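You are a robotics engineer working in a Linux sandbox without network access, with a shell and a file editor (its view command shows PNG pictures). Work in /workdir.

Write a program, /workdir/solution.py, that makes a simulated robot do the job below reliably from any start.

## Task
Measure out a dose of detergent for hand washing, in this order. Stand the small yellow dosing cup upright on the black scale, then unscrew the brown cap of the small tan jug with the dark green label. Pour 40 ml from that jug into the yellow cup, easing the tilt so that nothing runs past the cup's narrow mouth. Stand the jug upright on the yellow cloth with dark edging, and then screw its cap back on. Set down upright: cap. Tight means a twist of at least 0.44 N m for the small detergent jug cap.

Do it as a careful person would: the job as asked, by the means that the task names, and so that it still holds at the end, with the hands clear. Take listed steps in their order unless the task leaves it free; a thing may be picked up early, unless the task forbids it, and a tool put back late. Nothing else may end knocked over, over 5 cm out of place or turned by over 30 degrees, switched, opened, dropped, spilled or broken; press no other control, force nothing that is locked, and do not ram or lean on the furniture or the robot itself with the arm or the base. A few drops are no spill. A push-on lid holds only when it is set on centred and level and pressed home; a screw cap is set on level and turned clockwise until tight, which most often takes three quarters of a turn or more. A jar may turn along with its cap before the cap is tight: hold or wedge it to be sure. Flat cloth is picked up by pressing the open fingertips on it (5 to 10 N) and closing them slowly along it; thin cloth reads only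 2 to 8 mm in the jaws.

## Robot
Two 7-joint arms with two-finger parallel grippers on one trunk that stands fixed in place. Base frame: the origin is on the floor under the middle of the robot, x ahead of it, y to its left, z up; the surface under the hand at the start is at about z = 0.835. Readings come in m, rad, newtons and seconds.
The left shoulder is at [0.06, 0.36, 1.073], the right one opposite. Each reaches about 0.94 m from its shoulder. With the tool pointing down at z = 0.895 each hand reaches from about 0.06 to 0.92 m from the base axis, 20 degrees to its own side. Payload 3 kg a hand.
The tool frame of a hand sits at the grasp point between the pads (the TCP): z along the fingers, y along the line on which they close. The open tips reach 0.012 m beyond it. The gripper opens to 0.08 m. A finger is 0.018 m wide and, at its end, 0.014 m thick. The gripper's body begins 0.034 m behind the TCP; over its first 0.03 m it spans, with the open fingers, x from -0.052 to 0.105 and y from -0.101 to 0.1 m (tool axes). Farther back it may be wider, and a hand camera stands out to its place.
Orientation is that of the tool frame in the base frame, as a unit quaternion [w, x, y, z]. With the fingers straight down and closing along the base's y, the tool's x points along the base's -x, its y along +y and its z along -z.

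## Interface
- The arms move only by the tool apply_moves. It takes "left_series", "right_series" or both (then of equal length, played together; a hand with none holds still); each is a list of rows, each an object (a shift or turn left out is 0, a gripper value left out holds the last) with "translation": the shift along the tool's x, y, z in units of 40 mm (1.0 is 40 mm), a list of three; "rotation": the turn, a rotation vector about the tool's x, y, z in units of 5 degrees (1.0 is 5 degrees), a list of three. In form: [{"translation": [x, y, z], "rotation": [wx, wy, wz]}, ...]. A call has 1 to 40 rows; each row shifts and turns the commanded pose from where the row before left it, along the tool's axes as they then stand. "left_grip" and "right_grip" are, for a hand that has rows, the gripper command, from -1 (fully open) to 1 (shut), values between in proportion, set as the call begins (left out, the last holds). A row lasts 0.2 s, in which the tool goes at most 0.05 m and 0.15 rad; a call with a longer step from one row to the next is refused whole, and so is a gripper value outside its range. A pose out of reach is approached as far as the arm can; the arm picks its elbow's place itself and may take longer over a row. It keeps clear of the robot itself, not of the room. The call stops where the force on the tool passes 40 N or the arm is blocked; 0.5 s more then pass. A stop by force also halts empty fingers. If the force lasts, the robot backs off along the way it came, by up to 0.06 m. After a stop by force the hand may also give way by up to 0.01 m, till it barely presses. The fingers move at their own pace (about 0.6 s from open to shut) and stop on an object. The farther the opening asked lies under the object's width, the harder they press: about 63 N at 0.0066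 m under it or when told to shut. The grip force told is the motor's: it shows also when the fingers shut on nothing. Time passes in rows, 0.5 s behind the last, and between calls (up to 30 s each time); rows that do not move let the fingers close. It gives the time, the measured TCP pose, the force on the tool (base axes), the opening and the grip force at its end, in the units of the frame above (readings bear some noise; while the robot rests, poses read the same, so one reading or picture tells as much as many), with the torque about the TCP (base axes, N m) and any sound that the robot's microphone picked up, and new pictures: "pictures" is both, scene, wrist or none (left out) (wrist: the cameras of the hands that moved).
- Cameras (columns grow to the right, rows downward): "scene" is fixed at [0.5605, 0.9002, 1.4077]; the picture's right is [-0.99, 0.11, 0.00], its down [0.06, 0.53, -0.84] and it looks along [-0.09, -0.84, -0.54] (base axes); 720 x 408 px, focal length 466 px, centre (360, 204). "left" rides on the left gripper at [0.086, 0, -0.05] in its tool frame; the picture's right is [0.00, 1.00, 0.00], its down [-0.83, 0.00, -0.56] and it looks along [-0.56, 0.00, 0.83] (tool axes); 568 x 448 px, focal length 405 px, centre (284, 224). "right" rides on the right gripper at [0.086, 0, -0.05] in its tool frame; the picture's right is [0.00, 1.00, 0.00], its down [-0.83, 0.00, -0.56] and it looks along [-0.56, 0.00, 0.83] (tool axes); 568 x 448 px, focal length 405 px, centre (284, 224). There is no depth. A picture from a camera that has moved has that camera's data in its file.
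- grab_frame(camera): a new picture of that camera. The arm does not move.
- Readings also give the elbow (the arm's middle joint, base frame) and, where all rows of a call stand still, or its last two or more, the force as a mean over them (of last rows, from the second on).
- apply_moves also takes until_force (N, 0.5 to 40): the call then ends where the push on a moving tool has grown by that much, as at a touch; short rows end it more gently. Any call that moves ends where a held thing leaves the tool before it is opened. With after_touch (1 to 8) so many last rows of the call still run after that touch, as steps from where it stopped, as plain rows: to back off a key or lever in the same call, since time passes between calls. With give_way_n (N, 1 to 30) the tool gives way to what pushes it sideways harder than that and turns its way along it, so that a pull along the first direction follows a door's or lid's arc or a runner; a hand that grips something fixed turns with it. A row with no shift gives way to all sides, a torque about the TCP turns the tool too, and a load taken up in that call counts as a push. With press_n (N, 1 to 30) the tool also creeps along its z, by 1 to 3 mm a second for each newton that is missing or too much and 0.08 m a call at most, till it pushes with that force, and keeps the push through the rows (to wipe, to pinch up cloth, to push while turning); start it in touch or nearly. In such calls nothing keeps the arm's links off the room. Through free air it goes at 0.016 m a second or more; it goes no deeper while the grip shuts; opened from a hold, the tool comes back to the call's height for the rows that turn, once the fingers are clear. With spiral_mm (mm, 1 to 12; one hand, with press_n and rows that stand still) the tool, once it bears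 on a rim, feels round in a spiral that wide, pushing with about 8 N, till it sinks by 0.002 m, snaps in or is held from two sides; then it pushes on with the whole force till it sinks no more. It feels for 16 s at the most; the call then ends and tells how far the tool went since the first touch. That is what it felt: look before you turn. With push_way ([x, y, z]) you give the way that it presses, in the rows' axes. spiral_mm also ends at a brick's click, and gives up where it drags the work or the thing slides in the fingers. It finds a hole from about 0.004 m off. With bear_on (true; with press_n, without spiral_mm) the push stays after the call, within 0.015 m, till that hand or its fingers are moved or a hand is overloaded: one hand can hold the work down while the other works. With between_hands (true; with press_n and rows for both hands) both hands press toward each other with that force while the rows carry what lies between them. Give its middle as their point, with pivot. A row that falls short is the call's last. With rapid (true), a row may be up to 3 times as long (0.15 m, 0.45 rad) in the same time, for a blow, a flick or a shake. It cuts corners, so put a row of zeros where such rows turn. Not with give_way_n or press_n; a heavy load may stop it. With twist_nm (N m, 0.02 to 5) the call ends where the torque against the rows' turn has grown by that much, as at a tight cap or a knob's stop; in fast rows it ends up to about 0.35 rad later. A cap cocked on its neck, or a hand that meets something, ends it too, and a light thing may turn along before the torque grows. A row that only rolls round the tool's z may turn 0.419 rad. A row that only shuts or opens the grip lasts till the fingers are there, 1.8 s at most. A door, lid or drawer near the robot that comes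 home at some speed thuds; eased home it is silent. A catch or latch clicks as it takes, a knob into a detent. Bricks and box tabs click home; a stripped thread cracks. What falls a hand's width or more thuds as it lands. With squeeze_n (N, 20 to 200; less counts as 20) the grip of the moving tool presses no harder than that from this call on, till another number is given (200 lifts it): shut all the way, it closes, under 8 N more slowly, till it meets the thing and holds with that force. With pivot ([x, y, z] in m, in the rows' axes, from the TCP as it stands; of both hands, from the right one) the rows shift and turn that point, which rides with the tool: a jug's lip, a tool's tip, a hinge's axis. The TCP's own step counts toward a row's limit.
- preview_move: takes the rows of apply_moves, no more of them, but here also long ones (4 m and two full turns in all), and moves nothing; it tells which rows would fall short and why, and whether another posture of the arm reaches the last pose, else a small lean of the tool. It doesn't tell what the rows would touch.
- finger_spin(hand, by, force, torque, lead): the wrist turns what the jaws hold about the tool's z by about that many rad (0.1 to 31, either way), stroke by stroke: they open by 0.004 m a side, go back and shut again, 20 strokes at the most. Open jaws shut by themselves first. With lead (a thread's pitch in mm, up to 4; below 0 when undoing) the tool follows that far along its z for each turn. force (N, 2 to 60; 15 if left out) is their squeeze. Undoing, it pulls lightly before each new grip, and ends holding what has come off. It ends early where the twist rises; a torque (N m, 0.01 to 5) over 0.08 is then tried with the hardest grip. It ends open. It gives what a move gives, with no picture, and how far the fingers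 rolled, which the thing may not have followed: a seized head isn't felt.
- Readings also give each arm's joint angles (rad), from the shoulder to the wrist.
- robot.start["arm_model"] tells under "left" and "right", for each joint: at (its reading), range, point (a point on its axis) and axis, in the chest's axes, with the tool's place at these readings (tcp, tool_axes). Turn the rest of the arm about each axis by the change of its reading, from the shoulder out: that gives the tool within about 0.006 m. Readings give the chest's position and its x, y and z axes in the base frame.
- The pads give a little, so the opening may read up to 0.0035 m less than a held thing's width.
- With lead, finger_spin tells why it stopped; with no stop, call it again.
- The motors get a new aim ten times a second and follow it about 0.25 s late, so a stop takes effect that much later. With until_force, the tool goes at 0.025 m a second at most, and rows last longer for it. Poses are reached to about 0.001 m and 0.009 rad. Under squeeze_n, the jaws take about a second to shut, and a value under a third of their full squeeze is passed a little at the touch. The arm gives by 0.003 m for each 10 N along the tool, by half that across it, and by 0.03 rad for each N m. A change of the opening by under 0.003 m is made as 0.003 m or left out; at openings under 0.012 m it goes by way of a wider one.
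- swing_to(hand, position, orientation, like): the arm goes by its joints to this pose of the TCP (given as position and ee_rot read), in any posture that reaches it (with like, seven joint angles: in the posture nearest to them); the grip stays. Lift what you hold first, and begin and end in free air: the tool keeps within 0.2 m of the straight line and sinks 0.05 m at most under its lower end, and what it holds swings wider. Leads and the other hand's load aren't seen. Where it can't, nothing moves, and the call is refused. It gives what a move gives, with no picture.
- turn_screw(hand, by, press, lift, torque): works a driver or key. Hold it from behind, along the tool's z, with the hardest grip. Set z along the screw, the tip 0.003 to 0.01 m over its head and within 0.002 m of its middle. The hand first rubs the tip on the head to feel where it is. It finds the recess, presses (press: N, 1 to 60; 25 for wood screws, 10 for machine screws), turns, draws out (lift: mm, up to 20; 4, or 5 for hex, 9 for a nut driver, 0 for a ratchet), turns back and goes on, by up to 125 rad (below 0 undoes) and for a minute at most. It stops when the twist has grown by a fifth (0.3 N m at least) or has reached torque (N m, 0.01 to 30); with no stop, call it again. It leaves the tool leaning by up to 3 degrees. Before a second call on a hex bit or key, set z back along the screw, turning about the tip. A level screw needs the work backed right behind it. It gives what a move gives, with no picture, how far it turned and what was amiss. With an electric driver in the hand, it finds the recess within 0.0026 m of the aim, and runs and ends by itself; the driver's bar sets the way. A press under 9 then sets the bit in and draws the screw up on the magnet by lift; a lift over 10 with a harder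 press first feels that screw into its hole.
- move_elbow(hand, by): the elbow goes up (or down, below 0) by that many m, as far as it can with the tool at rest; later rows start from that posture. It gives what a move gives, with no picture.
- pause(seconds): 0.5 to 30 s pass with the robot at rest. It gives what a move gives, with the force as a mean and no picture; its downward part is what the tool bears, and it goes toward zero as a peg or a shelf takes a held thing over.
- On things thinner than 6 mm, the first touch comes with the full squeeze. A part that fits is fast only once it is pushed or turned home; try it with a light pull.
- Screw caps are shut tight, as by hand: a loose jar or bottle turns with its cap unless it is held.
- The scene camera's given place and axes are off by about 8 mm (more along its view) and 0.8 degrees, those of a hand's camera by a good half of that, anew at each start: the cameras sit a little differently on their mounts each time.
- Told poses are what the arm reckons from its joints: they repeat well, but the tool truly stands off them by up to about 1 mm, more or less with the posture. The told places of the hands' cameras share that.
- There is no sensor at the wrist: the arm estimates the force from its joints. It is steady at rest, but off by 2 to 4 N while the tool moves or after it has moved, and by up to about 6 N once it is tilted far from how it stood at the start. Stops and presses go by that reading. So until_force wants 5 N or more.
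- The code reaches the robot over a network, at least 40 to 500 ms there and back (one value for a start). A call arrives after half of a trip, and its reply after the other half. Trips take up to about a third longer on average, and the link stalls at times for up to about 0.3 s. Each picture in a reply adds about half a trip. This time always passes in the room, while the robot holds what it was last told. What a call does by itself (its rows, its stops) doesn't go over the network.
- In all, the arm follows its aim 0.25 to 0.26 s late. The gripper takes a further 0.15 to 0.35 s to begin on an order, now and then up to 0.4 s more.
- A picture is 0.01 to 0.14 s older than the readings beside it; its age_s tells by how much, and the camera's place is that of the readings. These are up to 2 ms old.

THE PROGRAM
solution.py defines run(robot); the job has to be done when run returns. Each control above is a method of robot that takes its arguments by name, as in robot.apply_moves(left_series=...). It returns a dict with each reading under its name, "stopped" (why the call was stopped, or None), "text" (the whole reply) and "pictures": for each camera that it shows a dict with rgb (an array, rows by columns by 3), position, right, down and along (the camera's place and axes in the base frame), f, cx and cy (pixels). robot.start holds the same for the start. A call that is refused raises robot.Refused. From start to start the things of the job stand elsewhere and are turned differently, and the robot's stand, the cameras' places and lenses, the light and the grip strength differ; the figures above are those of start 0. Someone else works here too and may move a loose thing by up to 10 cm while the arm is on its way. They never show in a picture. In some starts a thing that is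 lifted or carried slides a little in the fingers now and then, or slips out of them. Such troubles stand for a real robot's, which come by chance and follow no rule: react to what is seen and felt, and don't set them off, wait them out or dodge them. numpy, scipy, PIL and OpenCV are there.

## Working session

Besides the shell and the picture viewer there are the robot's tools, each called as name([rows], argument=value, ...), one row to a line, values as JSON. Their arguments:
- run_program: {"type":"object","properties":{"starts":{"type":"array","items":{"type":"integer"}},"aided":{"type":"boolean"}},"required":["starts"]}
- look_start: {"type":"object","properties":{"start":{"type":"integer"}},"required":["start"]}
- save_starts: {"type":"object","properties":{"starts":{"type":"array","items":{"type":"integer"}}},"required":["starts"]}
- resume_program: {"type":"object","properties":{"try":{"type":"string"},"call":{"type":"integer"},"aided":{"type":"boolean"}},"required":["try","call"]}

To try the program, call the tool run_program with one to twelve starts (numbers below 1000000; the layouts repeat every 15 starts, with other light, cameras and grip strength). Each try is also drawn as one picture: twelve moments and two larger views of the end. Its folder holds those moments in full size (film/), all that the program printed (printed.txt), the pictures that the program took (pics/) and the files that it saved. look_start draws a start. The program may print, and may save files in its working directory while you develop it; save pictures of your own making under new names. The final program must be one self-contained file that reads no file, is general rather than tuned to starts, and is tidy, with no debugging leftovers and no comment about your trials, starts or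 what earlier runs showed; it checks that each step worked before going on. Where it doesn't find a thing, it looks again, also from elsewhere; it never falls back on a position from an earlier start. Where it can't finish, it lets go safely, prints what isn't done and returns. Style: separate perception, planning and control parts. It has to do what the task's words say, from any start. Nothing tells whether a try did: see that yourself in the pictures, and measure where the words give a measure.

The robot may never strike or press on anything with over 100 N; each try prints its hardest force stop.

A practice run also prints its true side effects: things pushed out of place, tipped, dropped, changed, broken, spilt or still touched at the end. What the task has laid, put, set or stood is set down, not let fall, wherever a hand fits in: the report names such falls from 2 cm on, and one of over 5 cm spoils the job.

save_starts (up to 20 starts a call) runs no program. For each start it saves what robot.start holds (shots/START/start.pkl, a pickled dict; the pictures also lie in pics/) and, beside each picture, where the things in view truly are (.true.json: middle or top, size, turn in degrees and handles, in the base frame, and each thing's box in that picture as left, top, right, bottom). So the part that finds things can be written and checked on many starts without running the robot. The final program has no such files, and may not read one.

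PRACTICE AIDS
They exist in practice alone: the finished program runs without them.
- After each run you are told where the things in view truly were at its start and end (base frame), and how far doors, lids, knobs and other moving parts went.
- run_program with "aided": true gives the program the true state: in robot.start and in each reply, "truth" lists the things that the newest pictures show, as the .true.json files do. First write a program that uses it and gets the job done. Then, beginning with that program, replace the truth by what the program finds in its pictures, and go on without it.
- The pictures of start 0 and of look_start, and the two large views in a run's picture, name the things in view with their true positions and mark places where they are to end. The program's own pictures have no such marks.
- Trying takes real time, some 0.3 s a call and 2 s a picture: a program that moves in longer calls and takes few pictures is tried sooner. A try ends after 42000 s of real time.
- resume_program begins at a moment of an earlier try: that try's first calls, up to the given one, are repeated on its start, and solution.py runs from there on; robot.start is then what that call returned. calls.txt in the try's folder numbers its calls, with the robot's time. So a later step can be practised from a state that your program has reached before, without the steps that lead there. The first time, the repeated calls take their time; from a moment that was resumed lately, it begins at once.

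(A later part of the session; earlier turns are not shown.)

run_program(starts=[48,49,50,51,52,53,54,55,56,57,58,59])

```text
start 48: the program ran to its end; ended at 699 s after 496 calls; force stops 0; side effects: small detergent/cap tipped; picture: runs/038_start48/film.png
truly, at the start (base frame, m): dosing cap middle [0.641, 0.257, 0.864], turned -129.0 degrees; powder scale pan top [0.598, 0.45, 0.853], turned -90.0 degrees; small detergent jug middle [0.54, 0.142, 0.923], turned 10.0 degrees; microfibre cloth middle [0.601, 0.03, 0.844], its own corners [[0.549, -0.021, 0.838], [0.715, 0.006, 0.841], [0.655, 0.101, 0.839], [0.491, 0.08, 0.838]], 45% lying open; small detergent jug cap middle [0.522, 0.139, 1.019], turned 9.0 degrees; spray can cap middle [0.572, -0.142, 0.968], turned 70.0 degrees; face mist nozzle middle [0.572, -0.142, 0.964], slid to -0.0 (shut 0.0, open 0.004); powder scale tare button middle [0.494, 0.395, 0.854], slid to -0.0 (shut 0.0, open 0.002); powder scale middle [0.58, 0.45, 0.844], turned -90.0 degrees; detergent jug cap middle [0.527, -0.312, 1.076], turned -97.0 degrees; spray can middle [0.572, -0.142, 0.895], turned 70.0 degrees; wax tin middle [0.77, 0.41, 0.848], turned -90.0 degrees; penlight battery middle [0.768, 0.587, 0.842], turned 9.0 degrees; penlight battery middle [0.76, 0.62, 0.842], turned 4.0 degrees; wax tin middle [0.782, 0.345, 0.848], turned -90.0 degrees; penlight battery middle [0.768, 0.653, 0.842], turned -1.0 degrees
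truly, at the end (base frame, m): dosing cap middle [0.598, 0.451, 0.882], turned -129.0 degrees; small detergent jug middle [0.595, 0.004, 0.935], turned -71.0 degrees; microfibre cloth middle [0.601, 0.03, 0.843], its own corners [[0.549, -0.021, 0.838], [0.715, 0.006, 0.841], [0.656, 0.099, 0.839], [0.49, 0.078, 0.838]], 45% lying open; detergent jug cap middle [0.527, -0.312, 1.076], turned -97.0 degrees; big detergent jug middle [0.523, -0.341, 0.952], turned -97.0 degrees; spray can cap middle [0.572, -0.142, 0.968], turned 70.0 degrees; face mist nozzle middle [0.572, -0.142, 0.964], slid to -0.0 (shut 0.0, open 0.004); powder scale tare button middle [0.494, 0.395, 0.854], slid to -0.0 (shut 0.0, open 0.002); powder scale middle [0.58, 0.45, 0.844], turned -90.0 degrees; spray can middle [0.572, -0.142, 0.895], turned 70.0 degrees
truly, parts that move: face mist nozzle slides from 0 (shut) to 4 (open) mm: -0 at the start, -0 to -0 on the way, -0 at the end; powder scale tare button slides from 0 (shut) to 2 (open) mm: -0 at the start, -0 to -0 on the way, -0 at the end; spray bottle trigger turns from 0 (shut) to 20 (open) degrees: -0 at the start, -0 to -0 on the way, -0 at the end; wax warmer dial turns from 0 (shut) to 120 (open) degrees: 0 at the start, 0 to 0 on the way, 0 at the end; make-up drawer slides from 0 (shut) to 608 (open) mm: 0 at the start, 0 to 0 on the way, 0 at the end; hand wash bottle pump slides from 0 (shut) to 13 (open) mm: -0 at the start, -0 to -0 on the way, -0 at the end; wax warmer lid turns from 0 (shut) to 105 (open) degrees: -0 at the start, -0 to -0 on the way, -0 at the end; electric toothbrush power button slides from 0 (shut) to 2 (open) mm: -0 at the start, -0 to -0 on the way, -0 at the end
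Trouble: the jug slipped out of the left hand
Trouble: the cap doesn't go onto the neck
Trouble: the cap doesn't go onto the neck
Trouble: the cap doesn't go onto the neck
Trouble: the cap doesn't go onto the neck
Trouble: the cap doesn't go onto the neck
The scale shows 42 g more than with the empty cup: 40.0 ml.
Not done: screw the cap back on; check the result.

start 49: the program ran to its end; ended at 452 s after 276 calls; force stops 0; side effects: none; picture: runs/038_start49/film.png
truly, at the start (base frame, m): dosing cap middle [0.532, 0.301, 0.864], turned -29.0 degrees; powder scale pan top [0.498, 0.45, 0.853], turned -90.0 degrees; small detergent jug middle [0.414, 0.148, 0.923], turned -164.0 degrees; microfibre cloth middle [0.501, 0.03, 0.844], its own corners [[0.449, -0.021, 0.838], [0.615, 0.006, 0.841], [0.555, 0.101, 0.839], [0.391, 0.08, 0.838]], 45% lying open; small detergent jug cap middle [0.432, 0.153, 1.019], turned -164.0 degrees; spray can cap middle [0.472, -0.142, 0.968], turned 70.0 degrees; cleansing oil bottle middle [0.765, 0.038, 1.261], turned -95.0 degrees; hair oil bottle middle [0.764, -0.035, 1.251], turned -93.0 degrees; face mist nozzle middle [0.472, -0.142, 0.964], slid to -0.0 (shut 0.0, open 0.004); powder scale tare button middle [0.394, 0.395, 0.854], slid to -0.0 (shut 0.0, open 0.002); mirror cabinet hair oil bottle lid middle [0.763, -0.035, 1.311], turned to -0.0 degrees (shut 0.0, open 150.0); mirror cabinet cleansing oil bottle lid middle [0.764, 0.038, 1.331], turned to -0.0 degrees (shut 0.0, open 150.0); powder scale middle [0.48, 0.45, 0.844], turned -90.0 degrees; spray bottle trigger middle [0.783, 0.135, 1.06], turned to -0.0 degrees (shut 0.0, open 20.0); spray can middle [0.472, -0.142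, 0.895], turned 70.0 degrees; detergent jug cap middle [0.427, -0.312, 1.076], turned -97.0 degrees
truly, at the end (base frame, m): dosing cap middle [0.496, 0.451, 0.882], turned -29.0 degrees; powder scale pan top [0.498, 0.45, 0.853], turned -90.0 degrees; small detergent jug middle [0.493, 0.014, 0.935], turned -68.0 degrees; microfibre cloth middle [0.502, 0.031, 0.843], its own corners [[0.451, -0.021, 0.838], [0.617, 0.011, 0.841], [0.555, 0.102, 0.839], [0.391, 0.078, 0.838]], 45% lying open; detergent jug cap middle [0.427, -0.312, 1.076], turned -97.0 degrees; big detergent jug middle [0.423, -0.341, 0.952], turned -97.0 degrees; spray can cap middle [0.472, -0.142, 0.968], turned 70.0 degrees; face mist nozzle middle [0.472, -0.142, 0.964], slid to -0.0 (shut 0.0, open 0.004); powder scale middle [0.48, 0.45, 0.844], turned -90.0 degrees; hand wash bottle pump middle [0.74, 0.485, 0.996], slid to -0.0 (shut 0.0, open 0.013); powder scale tare button middle [0.394, 0.395, 0.854], slid to -0.0 (shut 0.0, open 0.002); spray can middle [0.472, -0.142, 0.895], turned 70.0 degrees; small detergent jug cap middle [0.485, 0.031, 1.031], turned -37.0 degrees; penlight battery middle [0.66, 0.62, 0.842], turned 4.0 degrees; penlight battery middle [0.668, 0.587, 0.842], turned 9.0 degrees; penlight battery middle [0.668, 0.653, 0.842], turned -1.0 degrees
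truly, parts that move: face mist nozzle slides from 0 (shut) to 4 (open) mm: -0 at the start, -0 to -0 on the way, -0 at the end; powder scale tare button slides from 0 (shut) to 2 (open) mm: -0 at the start, -0 to -0 on the way, -0 at the end; mirror cabinet hair oil bottle lid turns from 0 (shut) to 150 (open) degrees: -0 at the start, -0 to -0 on the way, -0 at the end; mirror cabinet cleansing oil bottle lid turns from 0 (shut) to 150 (open) degrees: -0 at the start, -0 to -0 on the way, -0 at the end; spray bottle trigger turns from 0 (shut) to 20 (open) degrees: -0 at the start, -0 to -0 on the way, -0 at the end; hand wash bottle pump slides from 0 (shut) to 13 (open) mm: -0 at the start, -0 to -0 on the way, -0 at the end; wax warmer dial turns from 0 (shut) to 120 (open) degrees: 0 at the start, 0 to 0 on the way, 0 at the end
The scale shows 42 g more than with the empty cup: 40.0 ml.
The job is done.

start 50: the program ran to its end; ended at 461 s after 272 calls; force stops 0; side effects: none; picture: runs/038_start50/film.png
truly, at the start (base frame, m): dosing cap middle [0.595, 0.305, 0.864], turned 22.0 degrees; powder scale pan top [0.548, 0.45, 0.853], turned -90.0 degrees; small detergent jug middle [0.487, 0.184, 0.923], turned -172.0 degrees; microfibre cloth middle [0.551, 0.03, 0.844], its own corners [[0.499, -0.021, 0.838], [0.665, 0.006, 0.841], [0.605, 0.101, 0.839], [0.441, 0.08, 0.838]], 45% lying open; small detergent jug cap middle [0.505, 0.186, 1.019], turned -172.0 degrees; spray can cap middle [0.522, -0.142, 0.968], turned 70.0 degrees; face mist nozzle middle [0.522, -0.142, 0.964], slid to -0.0 (shut 0.0, open 0.004); spray can middle [0.522, -0.142, 0.895], turned 70.0 degrees; powder scale tare button middle [0.444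, 0.395, 0.854], slid to -0.0 (shut 0.0, open 0.002); powder scale middle [0.53, 0.45, 0.844], turned -90.0 degrees; hand wash bottle pump middle [0.79, 0.485, 0.996], slid to -0.0 (shut 0.0, open 0.013); wax tin middle [0.72, 0.41, 0.848], turned -90.0 degrees
truly, at the end (base frame, m): dosing cap middle [0.547, 0.45, 0.882], turned 21.0 degrees; small detergent jug middle [0.54, 0.013, 0.935], turned -70.0 degrees; microfibre cloth middle [0.551, 0.03, 0.843], its own corners [[0.498, -0.021, 0.838], [0.665, 0.007, 0.841], [0.605, 0.099, 0.839], [0.441, 0.08, 0.838]], 45% lying open; detergent jug cap middle [0.477, -0.312, 1.076], turned -97.0 degrees; big detergent jug middle [0.473, -0.341, 0.952], turned -97.0 degrees; spray can cap middle [0.522, -0.142, 0.968], turned 70.0 degrees; face mist nozzle middle [0.522, -0.142, 0.964], slid to -0.0 (shut 0.0, open 0.004); powder scale middle [0.53, 0.45, 0.844], turned -90.0 degrees; powder scale tare button middle [0.444, 0.395, 0.854], slid to -0.0 (shut 0.0, open 0.002); spray can middle [0.522, -0.142, 0.895], turned 70.0 degrees; hand wash bottle pump middle [0.79, 0.485, 0.996], slid to -0.0 (shut 0.0, open 0.013); small detergent jug cap middle [0.533, 0.03, 1.031], turned -10.0 degrees
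truly, parts that move: face mist nozzle slides from 0 (shut) to 4 (open) mm: -0 at the start, -0 to -0 on the way, -0 at the end; powder scale tare button slides from 0 (shut) to 2 (open) mm: -0 at the start, -0 to -0 on the way, -0 at the end; hand wash bottle pump slides from 0 (shut) to 13 (open) mm: -0 at the start, -0 to -0 on the way, -0 at the end; wax warmer dial turns from 0 (shut) to 120 (open) degrees: 0 at the start, 0 to 0 on the way, 0 at the end; make-up drawer slides from 0 (shut) to 608 (open) mm: 0 at the start, 0 to 0 on the way, 0 at the end; electric toothbrush power button slides from 0 (shut) to 2 (open) mm: -0 at the start, -0 to -0 on the way, -0 at the end; spray bottle trigger turns from 0 (shut) to 20 (open) degrees: -0 at the start, -0 to -0 on the way, -0 at the end
The scale shows 43 g more than with the empty cup: 41.0 ml.
The job is done.

start 51: the program ran to its end; ended at 430 s after 274 calls; force stops 0; side effects: none; picture: runs/038_start51/film.png
truly, at the start (base frame, m): dosing cap middle [0.565, 0.238, 0.864], turned 83.0 degrees; powder scale pan top [0.548, 0.4, 0.853], turned -90.0 degrees; small detergent jug middle [0.504, 0.101, 0.923], turned -150.0 degrees; microfibre cloth middle [0.551, -0.02, 0.844], its own corners [[0.499, -0.071, 0.838], [0.665, -0.044, 0.841], [0.605, 0.051, 0.839], [0.441, 0.03, 0.838]], 45% lying open; hair oil bottle middle [0.814, -0.085, 1.251], turned -93.0 degrees; cleansing oil bottle middle [0.815, -0.012, 1.261], turned -95.0 degrees; small detergent jug cap middle [0.52, 0.11, 1.019], turned -150.0 degrees; hand wash bottle pump middle [0.79, 0.435, 0.996], slid to -0.0 (shut 0.0, open 0.013); spray can cap middle [0.522, -0.192, 0.968], turned 70.0 degrees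; face mist nozzle middle [0.522, -0.192, 0.964], slid to -0.0 (shut 0.0, open 0.004); powder scale middle [0.53, 0.4, 0.844], turned -90.0 degrees; powder scale tare button middle [0.444, 0.345, 0.854], slid to -0.0 (shut 0.0, open 0.002); spray bottle trigger middle [0.833, 0.085, 1.06], turned to -0.0 degrees (shut 0.0, open 20.0); detergent jug cap middle [0.477, -0.362, 1.076], turned -97.0 degrees; spray can middle [0.522, -0.192, 0.895], turned 70.0 degrees; wax tin middle [0.72, 0.36, 0.848], turned -90.0 degrees
truly, at the end (base frame, m): dosing cap middle [0.547, 0.402, 0.882], turned 83.0 degrees; powder scale pan top [0.548, 0.4, 0.853], turned -90.0 degrees; small detergent jug middle [0.541, -0.036, 0.935], turned -68.0 degrees; microfibre cloth middle [0.551, -0.02, 0.843], its own corners [[0.5, -0.071, 0.838], [0.665, -0.043, 0.841], [0.605, 0.049, 0.839], [0.441, 0.029, 0.838]], 45% lying open; detergent jug cap middle [0.477, -0.362, 1.076], turned -97.0 degrees; spray can cap middle [0.522, -0.192, 0.968], turned 70.0 degrees; face mist nozzle middle [0.522, -0.192, 0.964], slid to -0.0 (shut 0.0, open 0.004); big detergent jug middle [0.473, -0.391, 0.952], turned -97.0 degrees; spray can middle [0.522, -0.192, 0.895], turned 70.0 degrees; small detergent jug cap middle [0.533, -0.017, 1.031], turned -10.0 degrees; powder scale middle [0.53, 0.4, 0.844], turned -90.0 degrees; powder scale tare button middle [0.444, 0.345, 0.854], slid to -0.0 (shut 0.0, open 0.002); hand wash bottle pump middle [0.79, 0.435, 0.996], slid to -0.0 (shut 0.0, open 0.013)
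truly, parts that move: hand wash bottle pump slides from 0 (shut) to 13 (open) mm: -0 at the start, -0 to -0 on the way, -0 at the end; face mist nozzle slides from 0 (shut) to 4 (open) mm: -0 at the start, -0 to -0 on the way, -0 at the end; powder scale tare button slides from 0 (shut) to 2 (open) mm: -0 at the start, -0 to -0 on the way, -0 at the end; spray bottle trigger turns from 0 (shut) to 20 (open) degrees: -0 at the start, -0 to -0 on the way, -0 at the end; electric toothbrush power button slides from 0 (shut) to 2 (open) mm: -0 at the start, -0 to -0 on the way, -0 at the end; wax warmer dial turns from 0 (shut) to 120 (open) degrees: 0 at the start, 0 to 0 on the way, 0 at the end; make-up drawer slides from 0 (shut) to 608 (open) mm: 0 at the start, 0 to 0 on the way, 0 at the end
The scale shows 44 g more than with the empty cup: 41.9 ml.
The job is done.

start 52: the program ran to its end; ended at 721 s after 376 calls; force stops 0; side effects: none; picture: runs/038_start52/film.png
truly, at the start (base frame, m): dosing cap middle [0.467, 0.3, 0.864], turned -63.0 degrees; powder scale pan top [0.548, 0.45, 0.853], turned -90.0 degrees; small detergent jug middle [0.494, 0.181, 0.923], turned -141.0 degrees; microfibre cloth middle [0.551, 0.03, 0.844], its own corners [[0.499, -0.021, 0.838], [0.665, 0.006, 0.841], [0.605, 0.101, 0.839], [0.441, 0.08, 0.838]], 45% lying open; small detergent jug cap middle [0.508, 0.193, 1.019], turned -141.0 degrees; spray can cap middle [0.522, -0.142, 0.968], turned 70.0 degrees; face mist nozzle middle [0.522, -0.142, 0.964], slid to -0.0 (shut 0.0, open 0.004); powder scale tare button middle [0.444, 0.395, 0.854], slid to -0.0 (shut 0.0, open 0.002); powder scale middle [0.53, 0.45, 0.844], turned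 -90.0 degrees; spray can middle [0.522, -0.142, 0.895], turned 70.0 degrees; spray bottle trigger middle [0.833, 0.135, 1.06], turned to -0.0 degrees (shut 0.0, open 20.0); hand wash bottle pump middle [0.79, 0.485, 0.996], slid to -0.0 (shut 0.0, open 0.013); wax tin middle [0.72, 0.41, 0.848], turned -90.0 degrees; spray bottle middle [0.82, 0.17, 0.97], turned 110.0 degrees; sponge middle [0.69, 0.25, 0.851]
truly, at the end (base frame, m): dosing cap middle [0.546, 0.45, 0.882], turned -64.0 degrees; small detergent jug middle [0.543, 0.019, 0.935], turned -69.0 degrees; microfibre cloth middle [0.55, 0.029, 0.843], its own corners [[0.497, -0.021, 0.838], [0.664, 0.005, 0.841], [0.606, 0.096, 0.839], [0.442, 0.081, 0.838]], 46% lying open; detergent jug cap middle [0.477, -0.312, 1.076], turned -97.0 degrees; big detergent jug middle [0.473, -0.341, 0.952], turned -97.0 degrees; spray can cap middle [0.522, -0.142, 0.968], turned 70.0 degrees; face mist nozzle middle [0.522, -0.142, 0.964], slid to -0.0 (shut 0.0, open 0.004); powder scale middle [0.53, 0.45, 0.844], turned -90.0 degrees; powder scale tare button middle [0.444, 0.395, 0.854], slid to -0.0 (shut 0.0, open 0.002); spray can middle [0.522, -0.142, 0.895], turned 70.0 degrees; hand wash bottle pump middle [0.79, 0.485, 0.996], slid to -0.0 (shut 0.0, open 0.013)
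truly, parts that move: face mist nozzle slides from 0 (shut) to 4 (open) mm: -0 at the start, -0 to -0 on the way, -0 at the end; powder scale tare button slides from 0 (shut) to 2 (open) mm: -0 at the start, -0 to -0 on the way, -0 at the end; spray bottle trigger turns from 0 (shut) to 20 (open) degrees: -0 at the start, -0 to -0 on the way, -0 at the end; hand wash bottle pump slides from 0 (shut) to 13 (open) mm: -0 at the start, -0 to -0 on the way, -0 at the end; wax warmer dial turns from 0 (shut) to 120 (open) degrees: 0 at the start, 0 to 0 on the way, 0 at the end; make-up drawer slides from 0 (shut) to 608 (open) mm: 0 at the start, 0 to 0 on the way, 0 at the end; electric toothbrush power button slides from 0 (shut) to 2 (open) mm: -0 at the start, -0 to -0 on the way, -0 at the end
Trouble: the jug slipped out of the left hand
Trouble: the cap slipped out of the left hand
The scale shows 41 g more than with the empty cup: 39.0 ml.
The job is done.

start 53: the program ran to its end; ended at 616 s after 361 calls; force stops 0; side effects: none; picture: runs/038_start53/film.png
truly, at the start (base frame, m): dosing cap middle [0.49, 0.255, 0.864], turned -149.0 degrees; powder scale pan top [0.598, 0.45, 0.853], turned -90.0 degrees; small detergent jug middle [0.492, 0.144, 0.923], turned 175.0 degrees; microfibre cloth middle [0.601, 0.03, 0.844], its own corners [[0.549, -0.021, 0.838], [0.715, 0.006, 0.841], [0.655, 0.101, 0.839], [0.491, 0.08, 0.838]], 45% lying open; small detergent jug cap middle [0.51, 0.142, 1.019], turned 175.0 degrees; spray can cap middle [0.572, -0.142, 0.968], turned 70.0 degrees; face mist nozzle middle [0.572, -0.142, 0.964], slid to -0.0 (shut 0.0, open 0.004); spray can middle [0.572, -0.142, 0.895], turned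 70.0 degrees; powder scale tare button middle [0.494, 0.395, 0.854], slid to -0.0 (shut 0.0, open 0.002); hair oil bottle middle [0.864, -0.035, 1.251], turned -93.0 degrees; powder scale middle [0.58, 0.45, 0.844], turned -90.0 degrees
truly, at the end (base frame, m): dosing cap middle [0.598, 0.45, 0.882], turned -57.0 degrees; powder scale pan top [0.598, 0.45, 0.853], turned -90.0 degrees; small detergent jug middle [0.592, 0.009, 0.935], turned -69.0 degrees; microfibre cloth middle [0.601, 0.03, 0.843], its own corners [[0.549, -0.021, 0.838], [0.715, 0.007, 0.841], [0.656, 0.099, 0.839], [0.49, 0.078, 0.838]], 45% lying open; detergent jug cap middle [0.527, -0.312, 1.076], turned -97.0 degrees; big detergent jug middle [0.523, -0.341, 0.952], turned -97.0 degrees; spray can cap middle [0.572, -0.142, 0.968], turned 70.0 degrees; face mist nozzle middle [0.572, -0.142, 0.964], slid to -0.0 (shut 0.0, open 0.004); powder scale tare button middle [0.494, 0.395, 0.854], slid to -0.0 (shut 0.0, open 0.002); powder scale middle [0.58, 0.45, 0.844], turned -90.0 degrees; spray can middle [0.572, -0.142, 0.895], turned 70.0 degrees
truly, parts that move: face mist nozzle slides from 0 (shut) to 4 (open) mm: -0 at the start, -0 to -0 on the way, -0 at the end; powder scale tare button slides from 0 (shut) to 2 (open) mm: -0 at the start, -0 to -0 on the way, -0 at the end; hand wash bottle pump slides from 0 (shut) to 13 (open) mm: -0 at the start, -0 to -0 on the way, -0 at the end; wax warmer dial turns from 0 (shut) to 120 (open) degrees: 0 at the start, 0 to 0 on the way, 0 at the end; electric toothbrush head turns from -40 (shut) to 40 (open) degrees: -40 at the start, -40 to -40 on the way, -40 at the end; electric toothbrush power button slides from 0 (shut) to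 2 (open) mm: -0 at the start, -0 to -0 on the way, -0 at the end
Trouble: the cap doesn't go onto the neck
The scale shows 45 g more than with the empty cup: 42.9 ml.
The job is done.

start 54: the program ran to its end; ended at 852 s after 480 calls; force stops 0; side effects: none; picture: runs/038_start54/film.png
truly, at the start (base frame, m): dosing cap middle [0.421, 0.31, 0.864], turned -49.0 degrees; powder scale pan top [0.548, 0.45, 0.853], turned -90.0 degrees; small detergent jug middle [0.471, 0.158, 0.923], turned -78.0 degrees; microfibre cloth middle [0.551, 0.03, 0.844], its own corners [[0.499, -0.021, 0.838], [0.665, 0.006, 0.841], [0.605, 0.101, 0.839], [0.441, 0.08, 0.838]], 45% lying open; hair oil bottle middle [0.814, -0.035, 1.251], turned -93.0 degrees; cleansing oil bottle middle [0.815, 0.038, 1.261], turned -95.0 degrees; spray can cap middle [0.522, -0.142, 0.968], turned 70.0 degrees; face mist nozzle middle [0.522, -0.142, 0.964], slid to -0.0 (shut 0.0, open 0.004); small detergent jug cap middle [0.467, 0.176, 1.019], turned -78.0 degrees; spray can middle [0.522, -0.142, 0.895], turned 70.0 degrees; powder scale tare button middle [0.444, 0.395, 0.854], slid to -0.0 (shut 0.0, open 0.002); powder scale middle [0.53, 0.45, 0.844], turned -90.0 degrees; spray bottle middle [0.82, 0.17, 0.97], turned 110.0 degrees; soap bar middle [0.8, 0.075, 0.848], turned -10.0 degrees; sponge middle [0.69, 0.25, 0.851]
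truly, at the end (base frame, m): dosing cap middle [0.548, 0.451, 0.882], turned -49.0 degrees; small detergent jug middle [0.543, 0.021, 0.936], turned -69.0 degrees; microfibre cloth middle [0.551, 0.028, 0.843], its own corners [[0.499, -0.024, 0.838], [0.665, 0.008, 0.841], [0.603, 0.098, 0.839], [0.439, 0.074, 0.838]], 45% lying open; detergent jug cap middle [0.477, -0.312, 1.076], turned -97.0 degrees; big detergent jug middle [0.473, -0.341, 0.952], turned -97.0 degrees; spray can cap middle [0.522, -0.142, 0.968], turned 70.0 degrees; face mist nozzle middle [0.522, -0.142, 0.964], slid to -0.0 (shut 0.0, open 0.004); powder scale middle [0.53, 0.45, 0.844], turned -90.0 degrees; powder scale tare button middle [0.444, 0.395, 0.854], slid to -0.0 (shut 0.0, open 0.002); spray can middle [0.522, -0.142, 0.895], turned 70.0 degrees; hand wash bottle pump middle [0.79, 0.485, 0.996], slid to -0.0 (shut 0.0, open 0.013)
truly, parts that move: face mist nozzle slides from 0 (shut) to 4 (open) mm: -0 at the start, -0 to -0 on the way, -0 at the end; powder scale tare button slides from 0 (shut) to 2 (open) mm: -0 at the start, -0 to -0 on the way, -0 at the end; hand wash bottle pump slides from 0 (shut) to 13 (open) mm: -0 at the start, -0 to -0 on the way, -0 at the end; wax warmer dial turns from 0 (shut) to 120 (open) degrees: 0 at the start, 0 to 0 on the way, 0 at the end; make-up drawer slides from 0 (shut) to 608 (open) mm: 0 at the start, 0 to 0 on the way, 0 at the end; electric toothbrush power button slides from 0 (shut) to 2 (open) mm: -0 at the start, -0 to -0 on the way, -0 at the end
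Trouble: the cap doesn't go onto the neck
Trouble: the cap slipped out of the left hand
Trouble: the cap slipped out of the left hand
The scale shows 43 g more than with the empty cup: 41.0 ml.
The job is done.

start 55: the program ran to its end; ended at 666 s after 445 calls; force stops 0; side effects: none; picture: runs/038_start55/film.png
truly, at the start (base frame, m): dosing cap middle [0.596, 0.342, 0.864], turned -125.0 degrees; powder scale pan top [0.548, 0.5, 0.853], turned -90.0 degrees; small detergent jug middle [0.457, 0.241, 0.923], turned -83.0 degrees; microfibre cloth middle [0.551, 0.08, 0.844], its own corners [[0.499, 0.029, 0.838], [0.665, 0.056, 0.841], [0.605, 0.151, 0.839], [0.441, 0.13, 0.838]], 45% lying open; spray can cap middle [0.522, -0.092, 0.968], turned 70.0 degrees; face mist nozzle middle [0.522, -0.092, 0.964], slid to -0.0 (shut 0.0, open 0.004); small detergent jug cap middle [0.455, 0.259, 1.019], turned -83.0 degrees; spray can middle [0.522, -0.092, 0.895], turned 70.0 degrees; powder scale tare button middle [0.444, 0.445, 0.854], slid to -0.0 (shut 0.0, open 0.002); spray bottle trigger middle [0.833, 0.185, 1.06], turned to -0.0 degrees (shut 0.0, open 20.0); powder scale middle [0.53, 0.5, 0.844], turned -90.0 degrees; spray bottle middle [0.82, 0.22, 0.97], turned 110.0 degrees; sponge middle [0.69, 0.3, 0.851]; soap bar middle [0.8, 0.125, 0.848], turned -10.0 degrees
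truly, at the end (base frame, m): dosing cap middle [0.547, 0.5, 0.882], turned -124.0 degrees; powder scale pan top [0.548, 0.5, 0.853], turned -90.0 degrees; small detergent jug middle [0.544, 0.056, 0.935], turned -68.0 degrees; microfibre cloth middle [0.551, 0.08, 0.843], its own corners [[0.498, 0.029, 0.838], [0.665, 0.056, 0.841], [0.606, 0.149, 0.839], [0.44, 0.129, 0.838]], 46% lying open; detergent jug cap middle [0.477, -0.262, 1.076], turned -97.0 degrees; big detergent jug middle [0.473, -0.291, 0.952], turned -97.0 degrees; powder scale tare button middle [0.444, 0.445, 0.854], slid to -0.0 (shut 0.0, open 0.002); spray can cap middle [0.522, -0.092, 0.968], turned 70.0 degrees; powder scale middle [0.53, 0.5, 0.844], turned -90.0 degrees; face mist nozzle middle [0.522, -0.092, 0.964], slid to -0.0 (shut 0.0, open 0.004); hand wash bottle pump middle [0.79, 0.535, 0.996], slid to -0.0 (shut 0.0, open 0.013); spray can middle [0.522, -0.092, 0.895], turned 70.0 degrees
truly, parts that move: face mist nozzle slides from 0 (shut) to 4 (open) mm: -0 at the start, -0 to -0 on the way, -0 at the end; powder scale tare button slides from 0 (shut) to 2 (open) mm: -0 at the start, -0 to -0 on the way, -0 at the end; spray bottle trigger turns from 0 (shut) to 20 (open) degrees: -0 at the start, -0 to -0 on the way, -0 at the end; hand wash bottle pump slides from 0 (shut) to 13 (open) mm: -0 at the start, -0 to -0 on the way, -0 at the end; wax warmer dial turns from 0 (shut) to 120 (open) degrees: 0 at the start, 0 to 0 on the way, 0 at the end; make-up drawer slides from 0 (shut) to 608 (open) mm: 0 at the start, 0 to 0 on the way, 0 at the end; electric toothbrush power button slides from 0 (shut) to 2 (open) mm: -0 at the start, -0 to -0 on the way, -0 at the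 end
Trouble: the cap doesn't go onto the neck
Trouble: the cap doesn't go onto the neck
Trouble: the cap doesn't go onto the neck
The scale shows 41 g more than with the empty cup: 39.0 ml.
The job is done.

start 56: the program ran to its end; ended at 483 s after 310 calls; force stops 0; side effects: none; picture: runs/038_start56/film.png
truly, at the start (base frame, m): dosing cap middle [0.443, 0.314, 0.864], turned -175.0 degrees; powder scale pan top [0.548, 0.45, 0.853], turned -90.0 degrees; small detergent jug middle [0.7, 0.085, 0.923], turned -88.0 degrees; microfibre cloth middle [0.551, 0.03, 0.844], its own corners [[0.499, -0.021, 0.838], [0.665, 0.006, 0.841], [0.605, 0.101, 0.839], [0.441, 0.08, 0.838]], 45% lying open; spray can cap middle [0.522, -0.142, 0.968], turned 70.0 degrees; face mist nozzle middle [0.522, -0.142, 0.964], slid to -0.0 (shut 0.0, open 0.004); small detergent jug cap middle [0.699, 0.103, 1.019], turned -88.0 degrees; hair oil bottle middle [0.814, -0.035, 1.251], turned -93.0 degrees; cleansing oil bottle middle [0.815, 0.038, 1.261], turned -95.0 degrees; mirror cabinet hair oil bottle lid middle [0.813, -0.035, 1.311], turned to -0.0 degrees (shut 0.0, open 150.0); mirror cabinet cleansing oil bottle lid middle [0.814, 0.038, 1.331], turned to -0.0 degrees (shut 0.0, open 150.0); powder scale tare button middle [0.444, 0.395, 0.854], slid to -0.0 (shut 0.0, open 0.002); detergent jug cap middle [0.477, -0.312, 1.076], turned -97.0 degrees; powder scale middle [0.53, 0.45, 0.844], turned -90.0 degrees; spray can middle [0.522, -0.142, 0.895], turned 70.0 degrees; hand wash bottle pump middle [0.79, 0.485, 0.996], slid to -0.0 (shut 0.0, open 0.013)
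truly, at the end (base frame, m): dosing cap middle [0.548, 0.452, 0.882], turned -175.0 degrees; small detergent jug middle [0.541, 0.011, 0.935], turned -69.0 degrees; microfibre cloth middle [0.551, 0.03, 0.843], its own corners [[0.499, -0.021, 0.838], [0.665, 0.006, 0.841], [0.605, 0.099, 0.839], [0.441, 0.079, 0.838]], 45% lying open; detergent jug cap middle [0.477, -0.312, 1.076], turned -97.0 degrees; big detergent jug middle [0.473, -0.341, 0.952], turned -97.0 degrees; spray can cap middle [0.522, -0.142, 0.968], turned 70.0 degrees; face mist nozzle middle [0.522, -0.142, 0.964], slid to -0.0 (shut 0.0, open 0.004); powder scale middle [0.53, 0.45, 0.844], turned -90.0 degrees; powder scale tare button middle [0.444, 0.395, 0.854], slid to -0.0 (shut 0.0, open 0.002); spray can middle [0.522, -0.142, 0.895], turned 70.0 degrees; hand wash bottle pump middle [0.79, 0.485, 0.996], slid to -0.0 (shut 0.0, open 0.013)
truly, parts that move: face mist nozzle slides from 0 (shut) to 4 (open) mm: -0 at the start, -0 to -0 on the way, -0 at the end; mirror cabinet hair oil bottle lid turns from 0 (shut) to 150 (open) degrees: -0 at the start, -0 to -0 on the way, -0 at the end; mirror cabinet cleansing oil bottle lid turns from 0 (shut) to 150 (open) degrees: -0 at the start, -0 to -0 on the way, -0 at the end; powder scale tare button slides from 0 (shut) to 2 (open) mm: -0 at the start, -0 to -0 on the way, -0 at the end; hand wash bottle pump slides from 0 (shut) to 13 (open) mm: -0 at the start, -0 to -0 on the way, -0 at the end; spray bottle trigger turns from 0 (shut) to 20 (open) degrees: -0 at the start, -0 to -0 on the way, -0 at the end; wax warmer dial turns from 0 (shut) to 120 (open) degrees: 0 at the start, 0 to 0 on the way, 0 at the end; make-up drawer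 slides from 0 (shut) to 608 (open) mm: 0 at the start, 0 to 0 on the way, 0 at the end
Trouble: the cap slipped out of the right hand
The scale shows 43 g more than with the empty cup: 41.0 ml.
The job is done.

start 57: the program ran to its end; ended at 461 s after 273 calls; force stops 0; side effects: none; picture: runs/038_start57/film.png
truly, at the start (base frame, m): dosing cap middle [0.458, 0.284, 0.864], turned -159.0 degrees; powder scale pan top [0.548, 0.45, 0.853], turned -90.0 degrees; small detergent jug middle [0.486, 0.161, 0.923], turned 3.0 degrees; microfibre cloth middle [0.551, 0.03, 0.844], its own corners [[0.499, -0.021, 0.838], [0.665, 0.006, 0.841], [0.605, 0.101, 0.839], [0.441, 0.08, 0.838]], 45% lying open; small detergent jug cap middle [0.468, 0.16, 1.019], turned 3.0 degrees; spray can cap middle [0.522, -0.142, 0.968], turned 70.0 degrees; face mist nozzle middle [0.522, -0.142, 0.964], slid to -0.0 (shut 0.0, open 0.004); powder scale tare button middle [0.444, 0.395, 0.854], slid to -0.0 (shut 0.0, open 0.002); spray can middle [0.522, -0.142, 0.895], turned 70.0 degrees; detergent jug cap middle [0.477, -0.312, 1.076], turned -97.0 degrees; powder scale middle [0.53, 0.45, 0.844], turned -90.0 degrees; spray bottle trigger middle [0.833, 0.135, 1.06], turned to -0.0 degrees (shut 0.0, open 20.0)
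truly, at the end (base frame, m): dosing cap middle [0.547, 0.45, 0.882], turned -160.0 degrees; powder scale pan top [0.548, 0.45, 0.853], turned -90.0 degrees; small detergent jug middle [0.541, 0.012, 0.935], turned -69.0 degrees; microfibre cloth middle [0.551, 0.03, 0.843], its own corners [[0.499, -0.021, 0.838], [0.665, 0.006, 0.841], [0.606, 0.099, 0.839], [0.441, 0.08, 0.838]], 46% lying open; detergent jug cap middle [0.477, -0.312, 1.076], turned -97.0 degrees; big detergent jug middle [0.473, -0.341, 0.952], turned -97.0 degrees; spray can cap middle [0.522, -0.142, 0.968], turned 70.0 degrees; face mist nozzle middle [0.522, -0.142, 0.964], slid to -0.0 (shut 0.0, open 0.004); powder scale middle [0.53, 0.45, 0.844], turned -90.0 degrees; powder scale tare button middle [0.444, 0.395, 0.854], slid to -0.0 (shut 0.0, open 0.002); spray can middle [0.522, -0.142, 0.895], turned 70.0 degrees; hand wash bottle pump middle [0.79, 0.485, 0.996], slid to -0.0 (shut 0.0, open 0.013); small detergent jug cap middle [0.533, 0.029, 1.031], turned -12.0 degrees
truly, parts that move: face mist nozzle slides from 0 (shut) to 4 (open) mm: -0 at the start, -0 to -0 on the way, -0 at the end; powder scale tare button slides from 0 (shut) to 2 (open) mm: -0 at the start, -0 to -0 on the way, -0 at the end; spray bottle trigger turns from 0 (shut) to 20 (open) degrees: -0 at the start, -0 to -0 on the way, -0 at the end; hand wash bottle pump slides from 0 (shut) to 13 (open) mm: -0 at the start, -0 to -0 on the way, -0 at the end; wax warmer dial turns from 0 (shut) to 120 (open) degrees: 0 at the start, 0 to 0 on the way, 0 at the end; wax warmer lid turns from 0 (shut) to 105 (open) degrees: -0 at the start, -0 to -0 on the way, -0 at the end; electric toothbrush power button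 slides from 0 (shut) to 2 (open) mm: -0 at the start, -0 to -0 on the way, -0 at the end
The scale shows 43 g more than with the empty cup: 41.0 ml.
The job is done.

start 58: the program ran to its end; ended at 721 s after 448 calls; force stops 0; side effects: none; picture: runs/038_start58/film.png
truly, at the start (base frame, m): dosing cap middle [0.424, 0.235, 0.864], turned 109.0 degrees; powder scale pan top [0.548, 0.4, 0.853], turned -90.0 degrees; small detergent jug middle [0.432, 0.133, 0.923], turned -2.0 degrees; microfibre cloth middle [0.551, -0.02, 0.844], its own corners [[0.499, -0.071, 0.838], [0.665, -0.044, 0.841], [0.605, 0.051, 0.839], [0.441, 0.03, 0.838]], 45% lying open; small detergent jug cap middle [0.414, 0.133, 1.019], turned -2.0 degrees; spray can cap middle [0.522, -0.192, 0.968], turned 70.0 degrees; face mist nozzle middle [0.522, -0.192, 0.964], slid to -0.0 (shut 0.0, open 0.004); spray can middle [0.522, -0.192, 0.895], turned 70.0 degrees; spray bottle trigger middle [0.833, 0.086, 1.06], turned to -0.0 degrees (shut 0.0, open 20.0); powder scale tare button middle [0.444, 0.345, 0.854], slid to -0.0 (shut 0.0, open 0.002); detergent jug cap middle [0.477, -0.362, 1.076], turned -97.0 degrees; powder scale middle [0.53, 0.4, 0.844], turned -90.0 degrees; spray bottle middle [0.82, 0.12, 0.97], turned 110.0 degrees; sponge middle [0.69, 0.2, 0.851]
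truly, at the end (base frame, m): dosing cap middle [0.548, 0.404, 0.882], turned 109.0 degrees; powder scale pan top [0.548, 0.4, 0.853], turned -90.0 degrees; small detergent jug middle [0.548, -0.023, 0.935], turned -64.0 degrees; microfibre cloth middle [0.551, -0.02, 0.843], its own corners [[0.5, -0.072, 0.838], [0.666, -0.04, 0.841], [0.604, 0.051, 0.839], [0.44, 0.027, 0.838]], 46% lying open; detergent jug cap middle [0.477, -0.362, 1.076], turned -97.0 degrees; spray can cap middle [0.522, -0.192, 0.968], turned 70.0 degrees; face mist nozzle middle [0.522, -0.192, 0.964], slid to -0.0 (shut 0.0, open 0.004); big detergent jug middle [0.473, -0.391, 0.952], turned -97.0 degrees; spray can middle [0.522, -0.192, 0.895], turned 70.0 degrees; powder scale middle [0.53, 0.4, 0.844], turned -90.0 degrees; small detergent jug cap middle [0.539, -0.003, 1.031], turned -40.0 degrees; powder scale tare button middle [0.444, 0.345, 0.854], slid to -0.0 (shut 0.0, open 0.002); hand wash bottle pump middle [0.79, 0.435, 0.996], slid to -0.0 (shut 0.0, open 0.013)
truly, parts that move: face mist nozzle slides from 0 (shut) to 4 (open) mm: -0 at the start, -0 to -0 on the way, -0 at the end; spray bottle trigger turns from 0 (shut) to 20 (open) degrees: -0 at the start, -0 to -0 on the way, -0 at the end; powder scale tare button slides from 0 (shut) to 2 (open) mm: -0 at the start, -0 to -0 on the way, -0 at the end; hand wash bottle pump slides from 0 (shut) to 13 (open) mm: -0 at the start, -0 to -0 on the way, -0 at the end; electric toothbrush power button slides from 0 (shut) to 2 (open) mm: -0 at the start, -0 to -0 on the way, -0 at the end; wax warmer dial turns from 0 (shut) to 120 (open) degrees: 0 at the start, 0 to 0 on the way, 0 at the end; wax warmer lid turns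 from 0 (shut) to 105 (open) degrees: -0 at the start, -0 to -0 on the way, -0 at the end
Trouble: the cap slipped out of the right hand
Trouble: the cap doesn't go onto the neck
Trouble: the cap slipped out of the left hand
The scale shows 43 g more than with the empty cup: 41.0 ml.
The job is done.

start 59: the program ran to its end; ended at 536 s after 344 calls; force stops 0; side effects: none; picture: runs/038_start59/film.png
truly, at the start (base frame, m): dosing cap middle [0.563, 0.311, 0.864], turned 173.0 degrees; powder scale pan top [0.548, 0.5, 0.853], turned -90.0 degrees; small detergent jug middle [0.452, 0.198, 0.923], turned 36.0 degrees; microfibre cloth middle [0.551, 0.08, 0.844], its own corners [[0.499, 0.029, 0.838], [0.665, 0.056, 0.841], [0.605, 0.151, 0.839], [0.441, 0.13, 0.838]], 45% lying open; small detergent jug cap middle [0.437, 0.187, 1.019], turned 36.0 degrees; spray can cap middle [0.522, -0.092, 0.968], turned 70.0 degrees; face mist nozzle middle [0.522, -0.092, 0.964], slid to -0.0 (shut 0.0, open 0.004); powder scale tare button middle [0.444, 0.445, 0.854], slid to -0.0 (shut 0.0, open 0.002); detergent jug cap middle [0.477, -0.262, 1.076], turned -97.0 degrees; powder scale middle [0.53, 0.5, 0.844], turned -90.0 degrees; spray can middle [0.522, -0.092, 0.895], turned 70.0 degrees; spray bottle trigger middle [0.833, 0.186, 1.06], turned to -0.0 degrees (shut 0.0, open 20.0)
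truly, at the end (base frame, m): dosing cap middle [0.547, 0.499, 0.882], turned 173.0 degrees; powder scale pan top [0.548, 0.5, 0.853], turned -90.0 degrees; small detergent jug middle [0.541, 0.059, 0.935], turned -69.0 degrees; microfibre cloth middle [0.551, 0.08, 0.843], its own corners [[0.499, 0.029, 0.838], [0.665, 0.057, 0.841], [0.606, 0.15, 0.84], [0.44, 0.128, 0.838]], 45% lying open; detergent jug cap middle [0.477, -0.262, 1.076], turned -97.0 degrees; big detergent jug middle [0.473, -0.291, 0.952], turned -97.0 degrees; powder scale tare button middle [0.444, 0.445, 0.854], slid to -0.0 (shut 0.0, open 0.002); spray can cap middle [0.522, -0.092, 0.968], turned 70.0 degrees; powder scale middle [0.53, 0.5, 0.844], turned -90.0 degrees; face mist nozzle middle [0.522, -0.092, 0.964], slid to -0.0 (shut 0.0, open 0.004); hand wash bottle pump middle [0.79, 0.535, 0.996], slid to -0.0 (shut 0.0, open 0.013); spray can middle [0.522, -0.092, 0.895], turned 70.0 degrees
truly, parts that move: face mist nozzle slides from 0 (shut) to 4 (open) mm: -0 at the start, -0 to -0 on the way, -0 at the end; powder scale tare button slides from 0 (shut) to 2 (open) mm: -0 at the start, -0 to -0 on the way, -0 at the end; spray bottle trigger turns from 0 (shut) to 20 (open) degrees: -0 at the start, -0 to -0 on the way, -0 at the end; hand wash bottle pump slides from 0 (shut) to 13 (open) mm: -0 at the start, -0 to -0 on the way, -0 at the end; wax warmer dial turns from 0 (shut) to 120 (open) degrees: 0 at the start, 0 to 0 on the way, 0 at the end; electric toothbrush power button slides from 0 (shut) to 2 (open) mm: -0 at the start, -0 to -0 on the way, -0 at the end
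Trouble: the cap doesn't go onto the neck
The scale shows 43 g more than with the empty cup: 41.0 ml.
The job is done.
```

```bash
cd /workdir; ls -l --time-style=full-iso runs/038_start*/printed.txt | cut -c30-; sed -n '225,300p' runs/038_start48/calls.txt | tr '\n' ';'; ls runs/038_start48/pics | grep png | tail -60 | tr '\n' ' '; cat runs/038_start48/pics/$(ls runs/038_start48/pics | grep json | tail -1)
```

```text
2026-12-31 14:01:15.463359153 +0000 runs/038_start48/printed.txt
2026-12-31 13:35:20.012487554 +0000 runs/038_start49/printed.txt
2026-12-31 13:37:50.614445886 +0000 runs/038_start50/printed.txt
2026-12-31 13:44:01.647438080 +0000 runs/038_start51/printed.txt
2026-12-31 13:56:45.262599213 +0000 runs/038_start52/printed.txt
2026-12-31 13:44:07.238463891 +0000 runs/038_start53/printed.txt
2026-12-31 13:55:34.106508963 +0000 runs/038_start54/printed.txt
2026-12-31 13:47:09.583689526 +0000 runs/038_start55/printed.txt
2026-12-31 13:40:17.958482168 +0000 runs/038_start56/printed.txt
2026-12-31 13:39:21.562450234 +0000 runs/038_start57/printed.txt
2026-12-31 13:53:50.891616731 +0000 runs/038_start58/printed.txt
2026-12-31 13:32:19.810430072 +0000 runs/038_start59/printed.txt
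225 272.6 s grab_frame;226 273.6 s apply_moves;227 273.7 s grab_frame;228 275.8 s pause;229 276.0 s grab_frame;230 277.9 s apply_moves;231 278.0 s grab_frame;232 280.2 s pause;233 280.2 s grab_frame;234 282.4 s pause;235 282.5 s grab_frame;236 284.5 s apply_moves;237 284.6 s grab_frame;238 286.8 s pause;239 286.8 s grab_frame;240 289.0 s pause;241 289.1 s grab_frame;242 295.4 s apply_moves;243 295.5 s grab_frame;244 297.6 s pause;245 297.9 s grab_frame;246 300.8 s apply_moves;247 300.9 s grab_frame;248 303.4 s apply_moves;249 303.4 s grab_frame;250 305.9 s apply_moves;251 306.0 s grab_frame;252 309.1 s apply_moves;253 317.8 s apply_moves;254 319.3 s apply_moves;255 321.3 s apply_moves;256 322.7 s apply_moves;257 325.5 s apply_moves;258 329.1 s apply_moves;259 329.2 s grab_frame;260 331.9 s apply_moves;261 331.9 s grab_frame;262 336.1 s apply_moves;263 336.2 s grab_frame;264 337.7 s apply_moves;265 337.8 s grab_frame;266 338.7 s apply_moves;267 341.3 s apply_moves;268 345.7 s apply_moves;269 350.4 s apply_moves;270 350.5 s grab_frame;271 351.4 s apply_moves;272 353.0 s apply_moves;273 354.3 s apply_moves;274 355.1 s apply_moves;275 356.5 s apply_moves;276 357.6 s apply_moves;277 358.4 s apply_moves;278 359.9 s apply_moves;279 361.1 s apply_moves;280 361.9 s apply_moves;281 363.3 s apply_moves;282 364.5 s apply_moves;283 365.3 s apply_moves;284 366.8 s apply_moves;285 367.9 s apply_moves;286 368.7 s apply_moves;287 370.2 s apply_moves;288 371.4 s apply_moves;289 372.1 s apply_moves;290 373.6 s apply_moves;291 374.8 s apply_moves;292 379.8 s apply_moves;293 381.5 s apply_moves;294 383.1 s apply_moves;295 386.2 s apply_moves;296 390.9 s apply_moves;297 390.9 s grab_frame;298 393.4 s apply_moves;299 393.5 s grab_frame;300 395.9 s apply_moves;261_right.png 263_right.png 265_right.png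 267_right.png 270_right.png 272_right.png 274_right.png 276_right.png 278_right.png 281_right.png 283_right.png 292_left.png 294_left.png 297_left.png 299_left.png 304_left.png 333_left.png 336_left.png 338_left.png 340_left.png 342_left.png 344_left.png 346_left.png 348_left.png 351_left.png 353_left.png 358_left.png 387_left.png 389_left.png 391_left.png 393_left.png 395_left.png 397_left.png 399_left.png 402_left.png 404_left.png 406_left.png 411_left.png 440_left.png 442_left.png 444_left.png 446_left.png 448_left.png 450_left.png 452_left.png 454_left.png 456_left.png 459_left.png 464_left.png 492_left.png 494_left.png 496_left.png 498_left.png 501_left.png 503_left.png 505_left.png 507_left.png 510_left.png 512_left.png 517_left.png {"position": [0.4998, 0.0461, 1.1168], "right": [0.2577, 0.9662, -0.0006], "down": [0.7912, -0.2106, 0.5742], "along": [0.5546, -0.1485, -0.8188], "f": 405.4, "cx": 284.0, "cy": 224.0, "age_s": 0.037}
```

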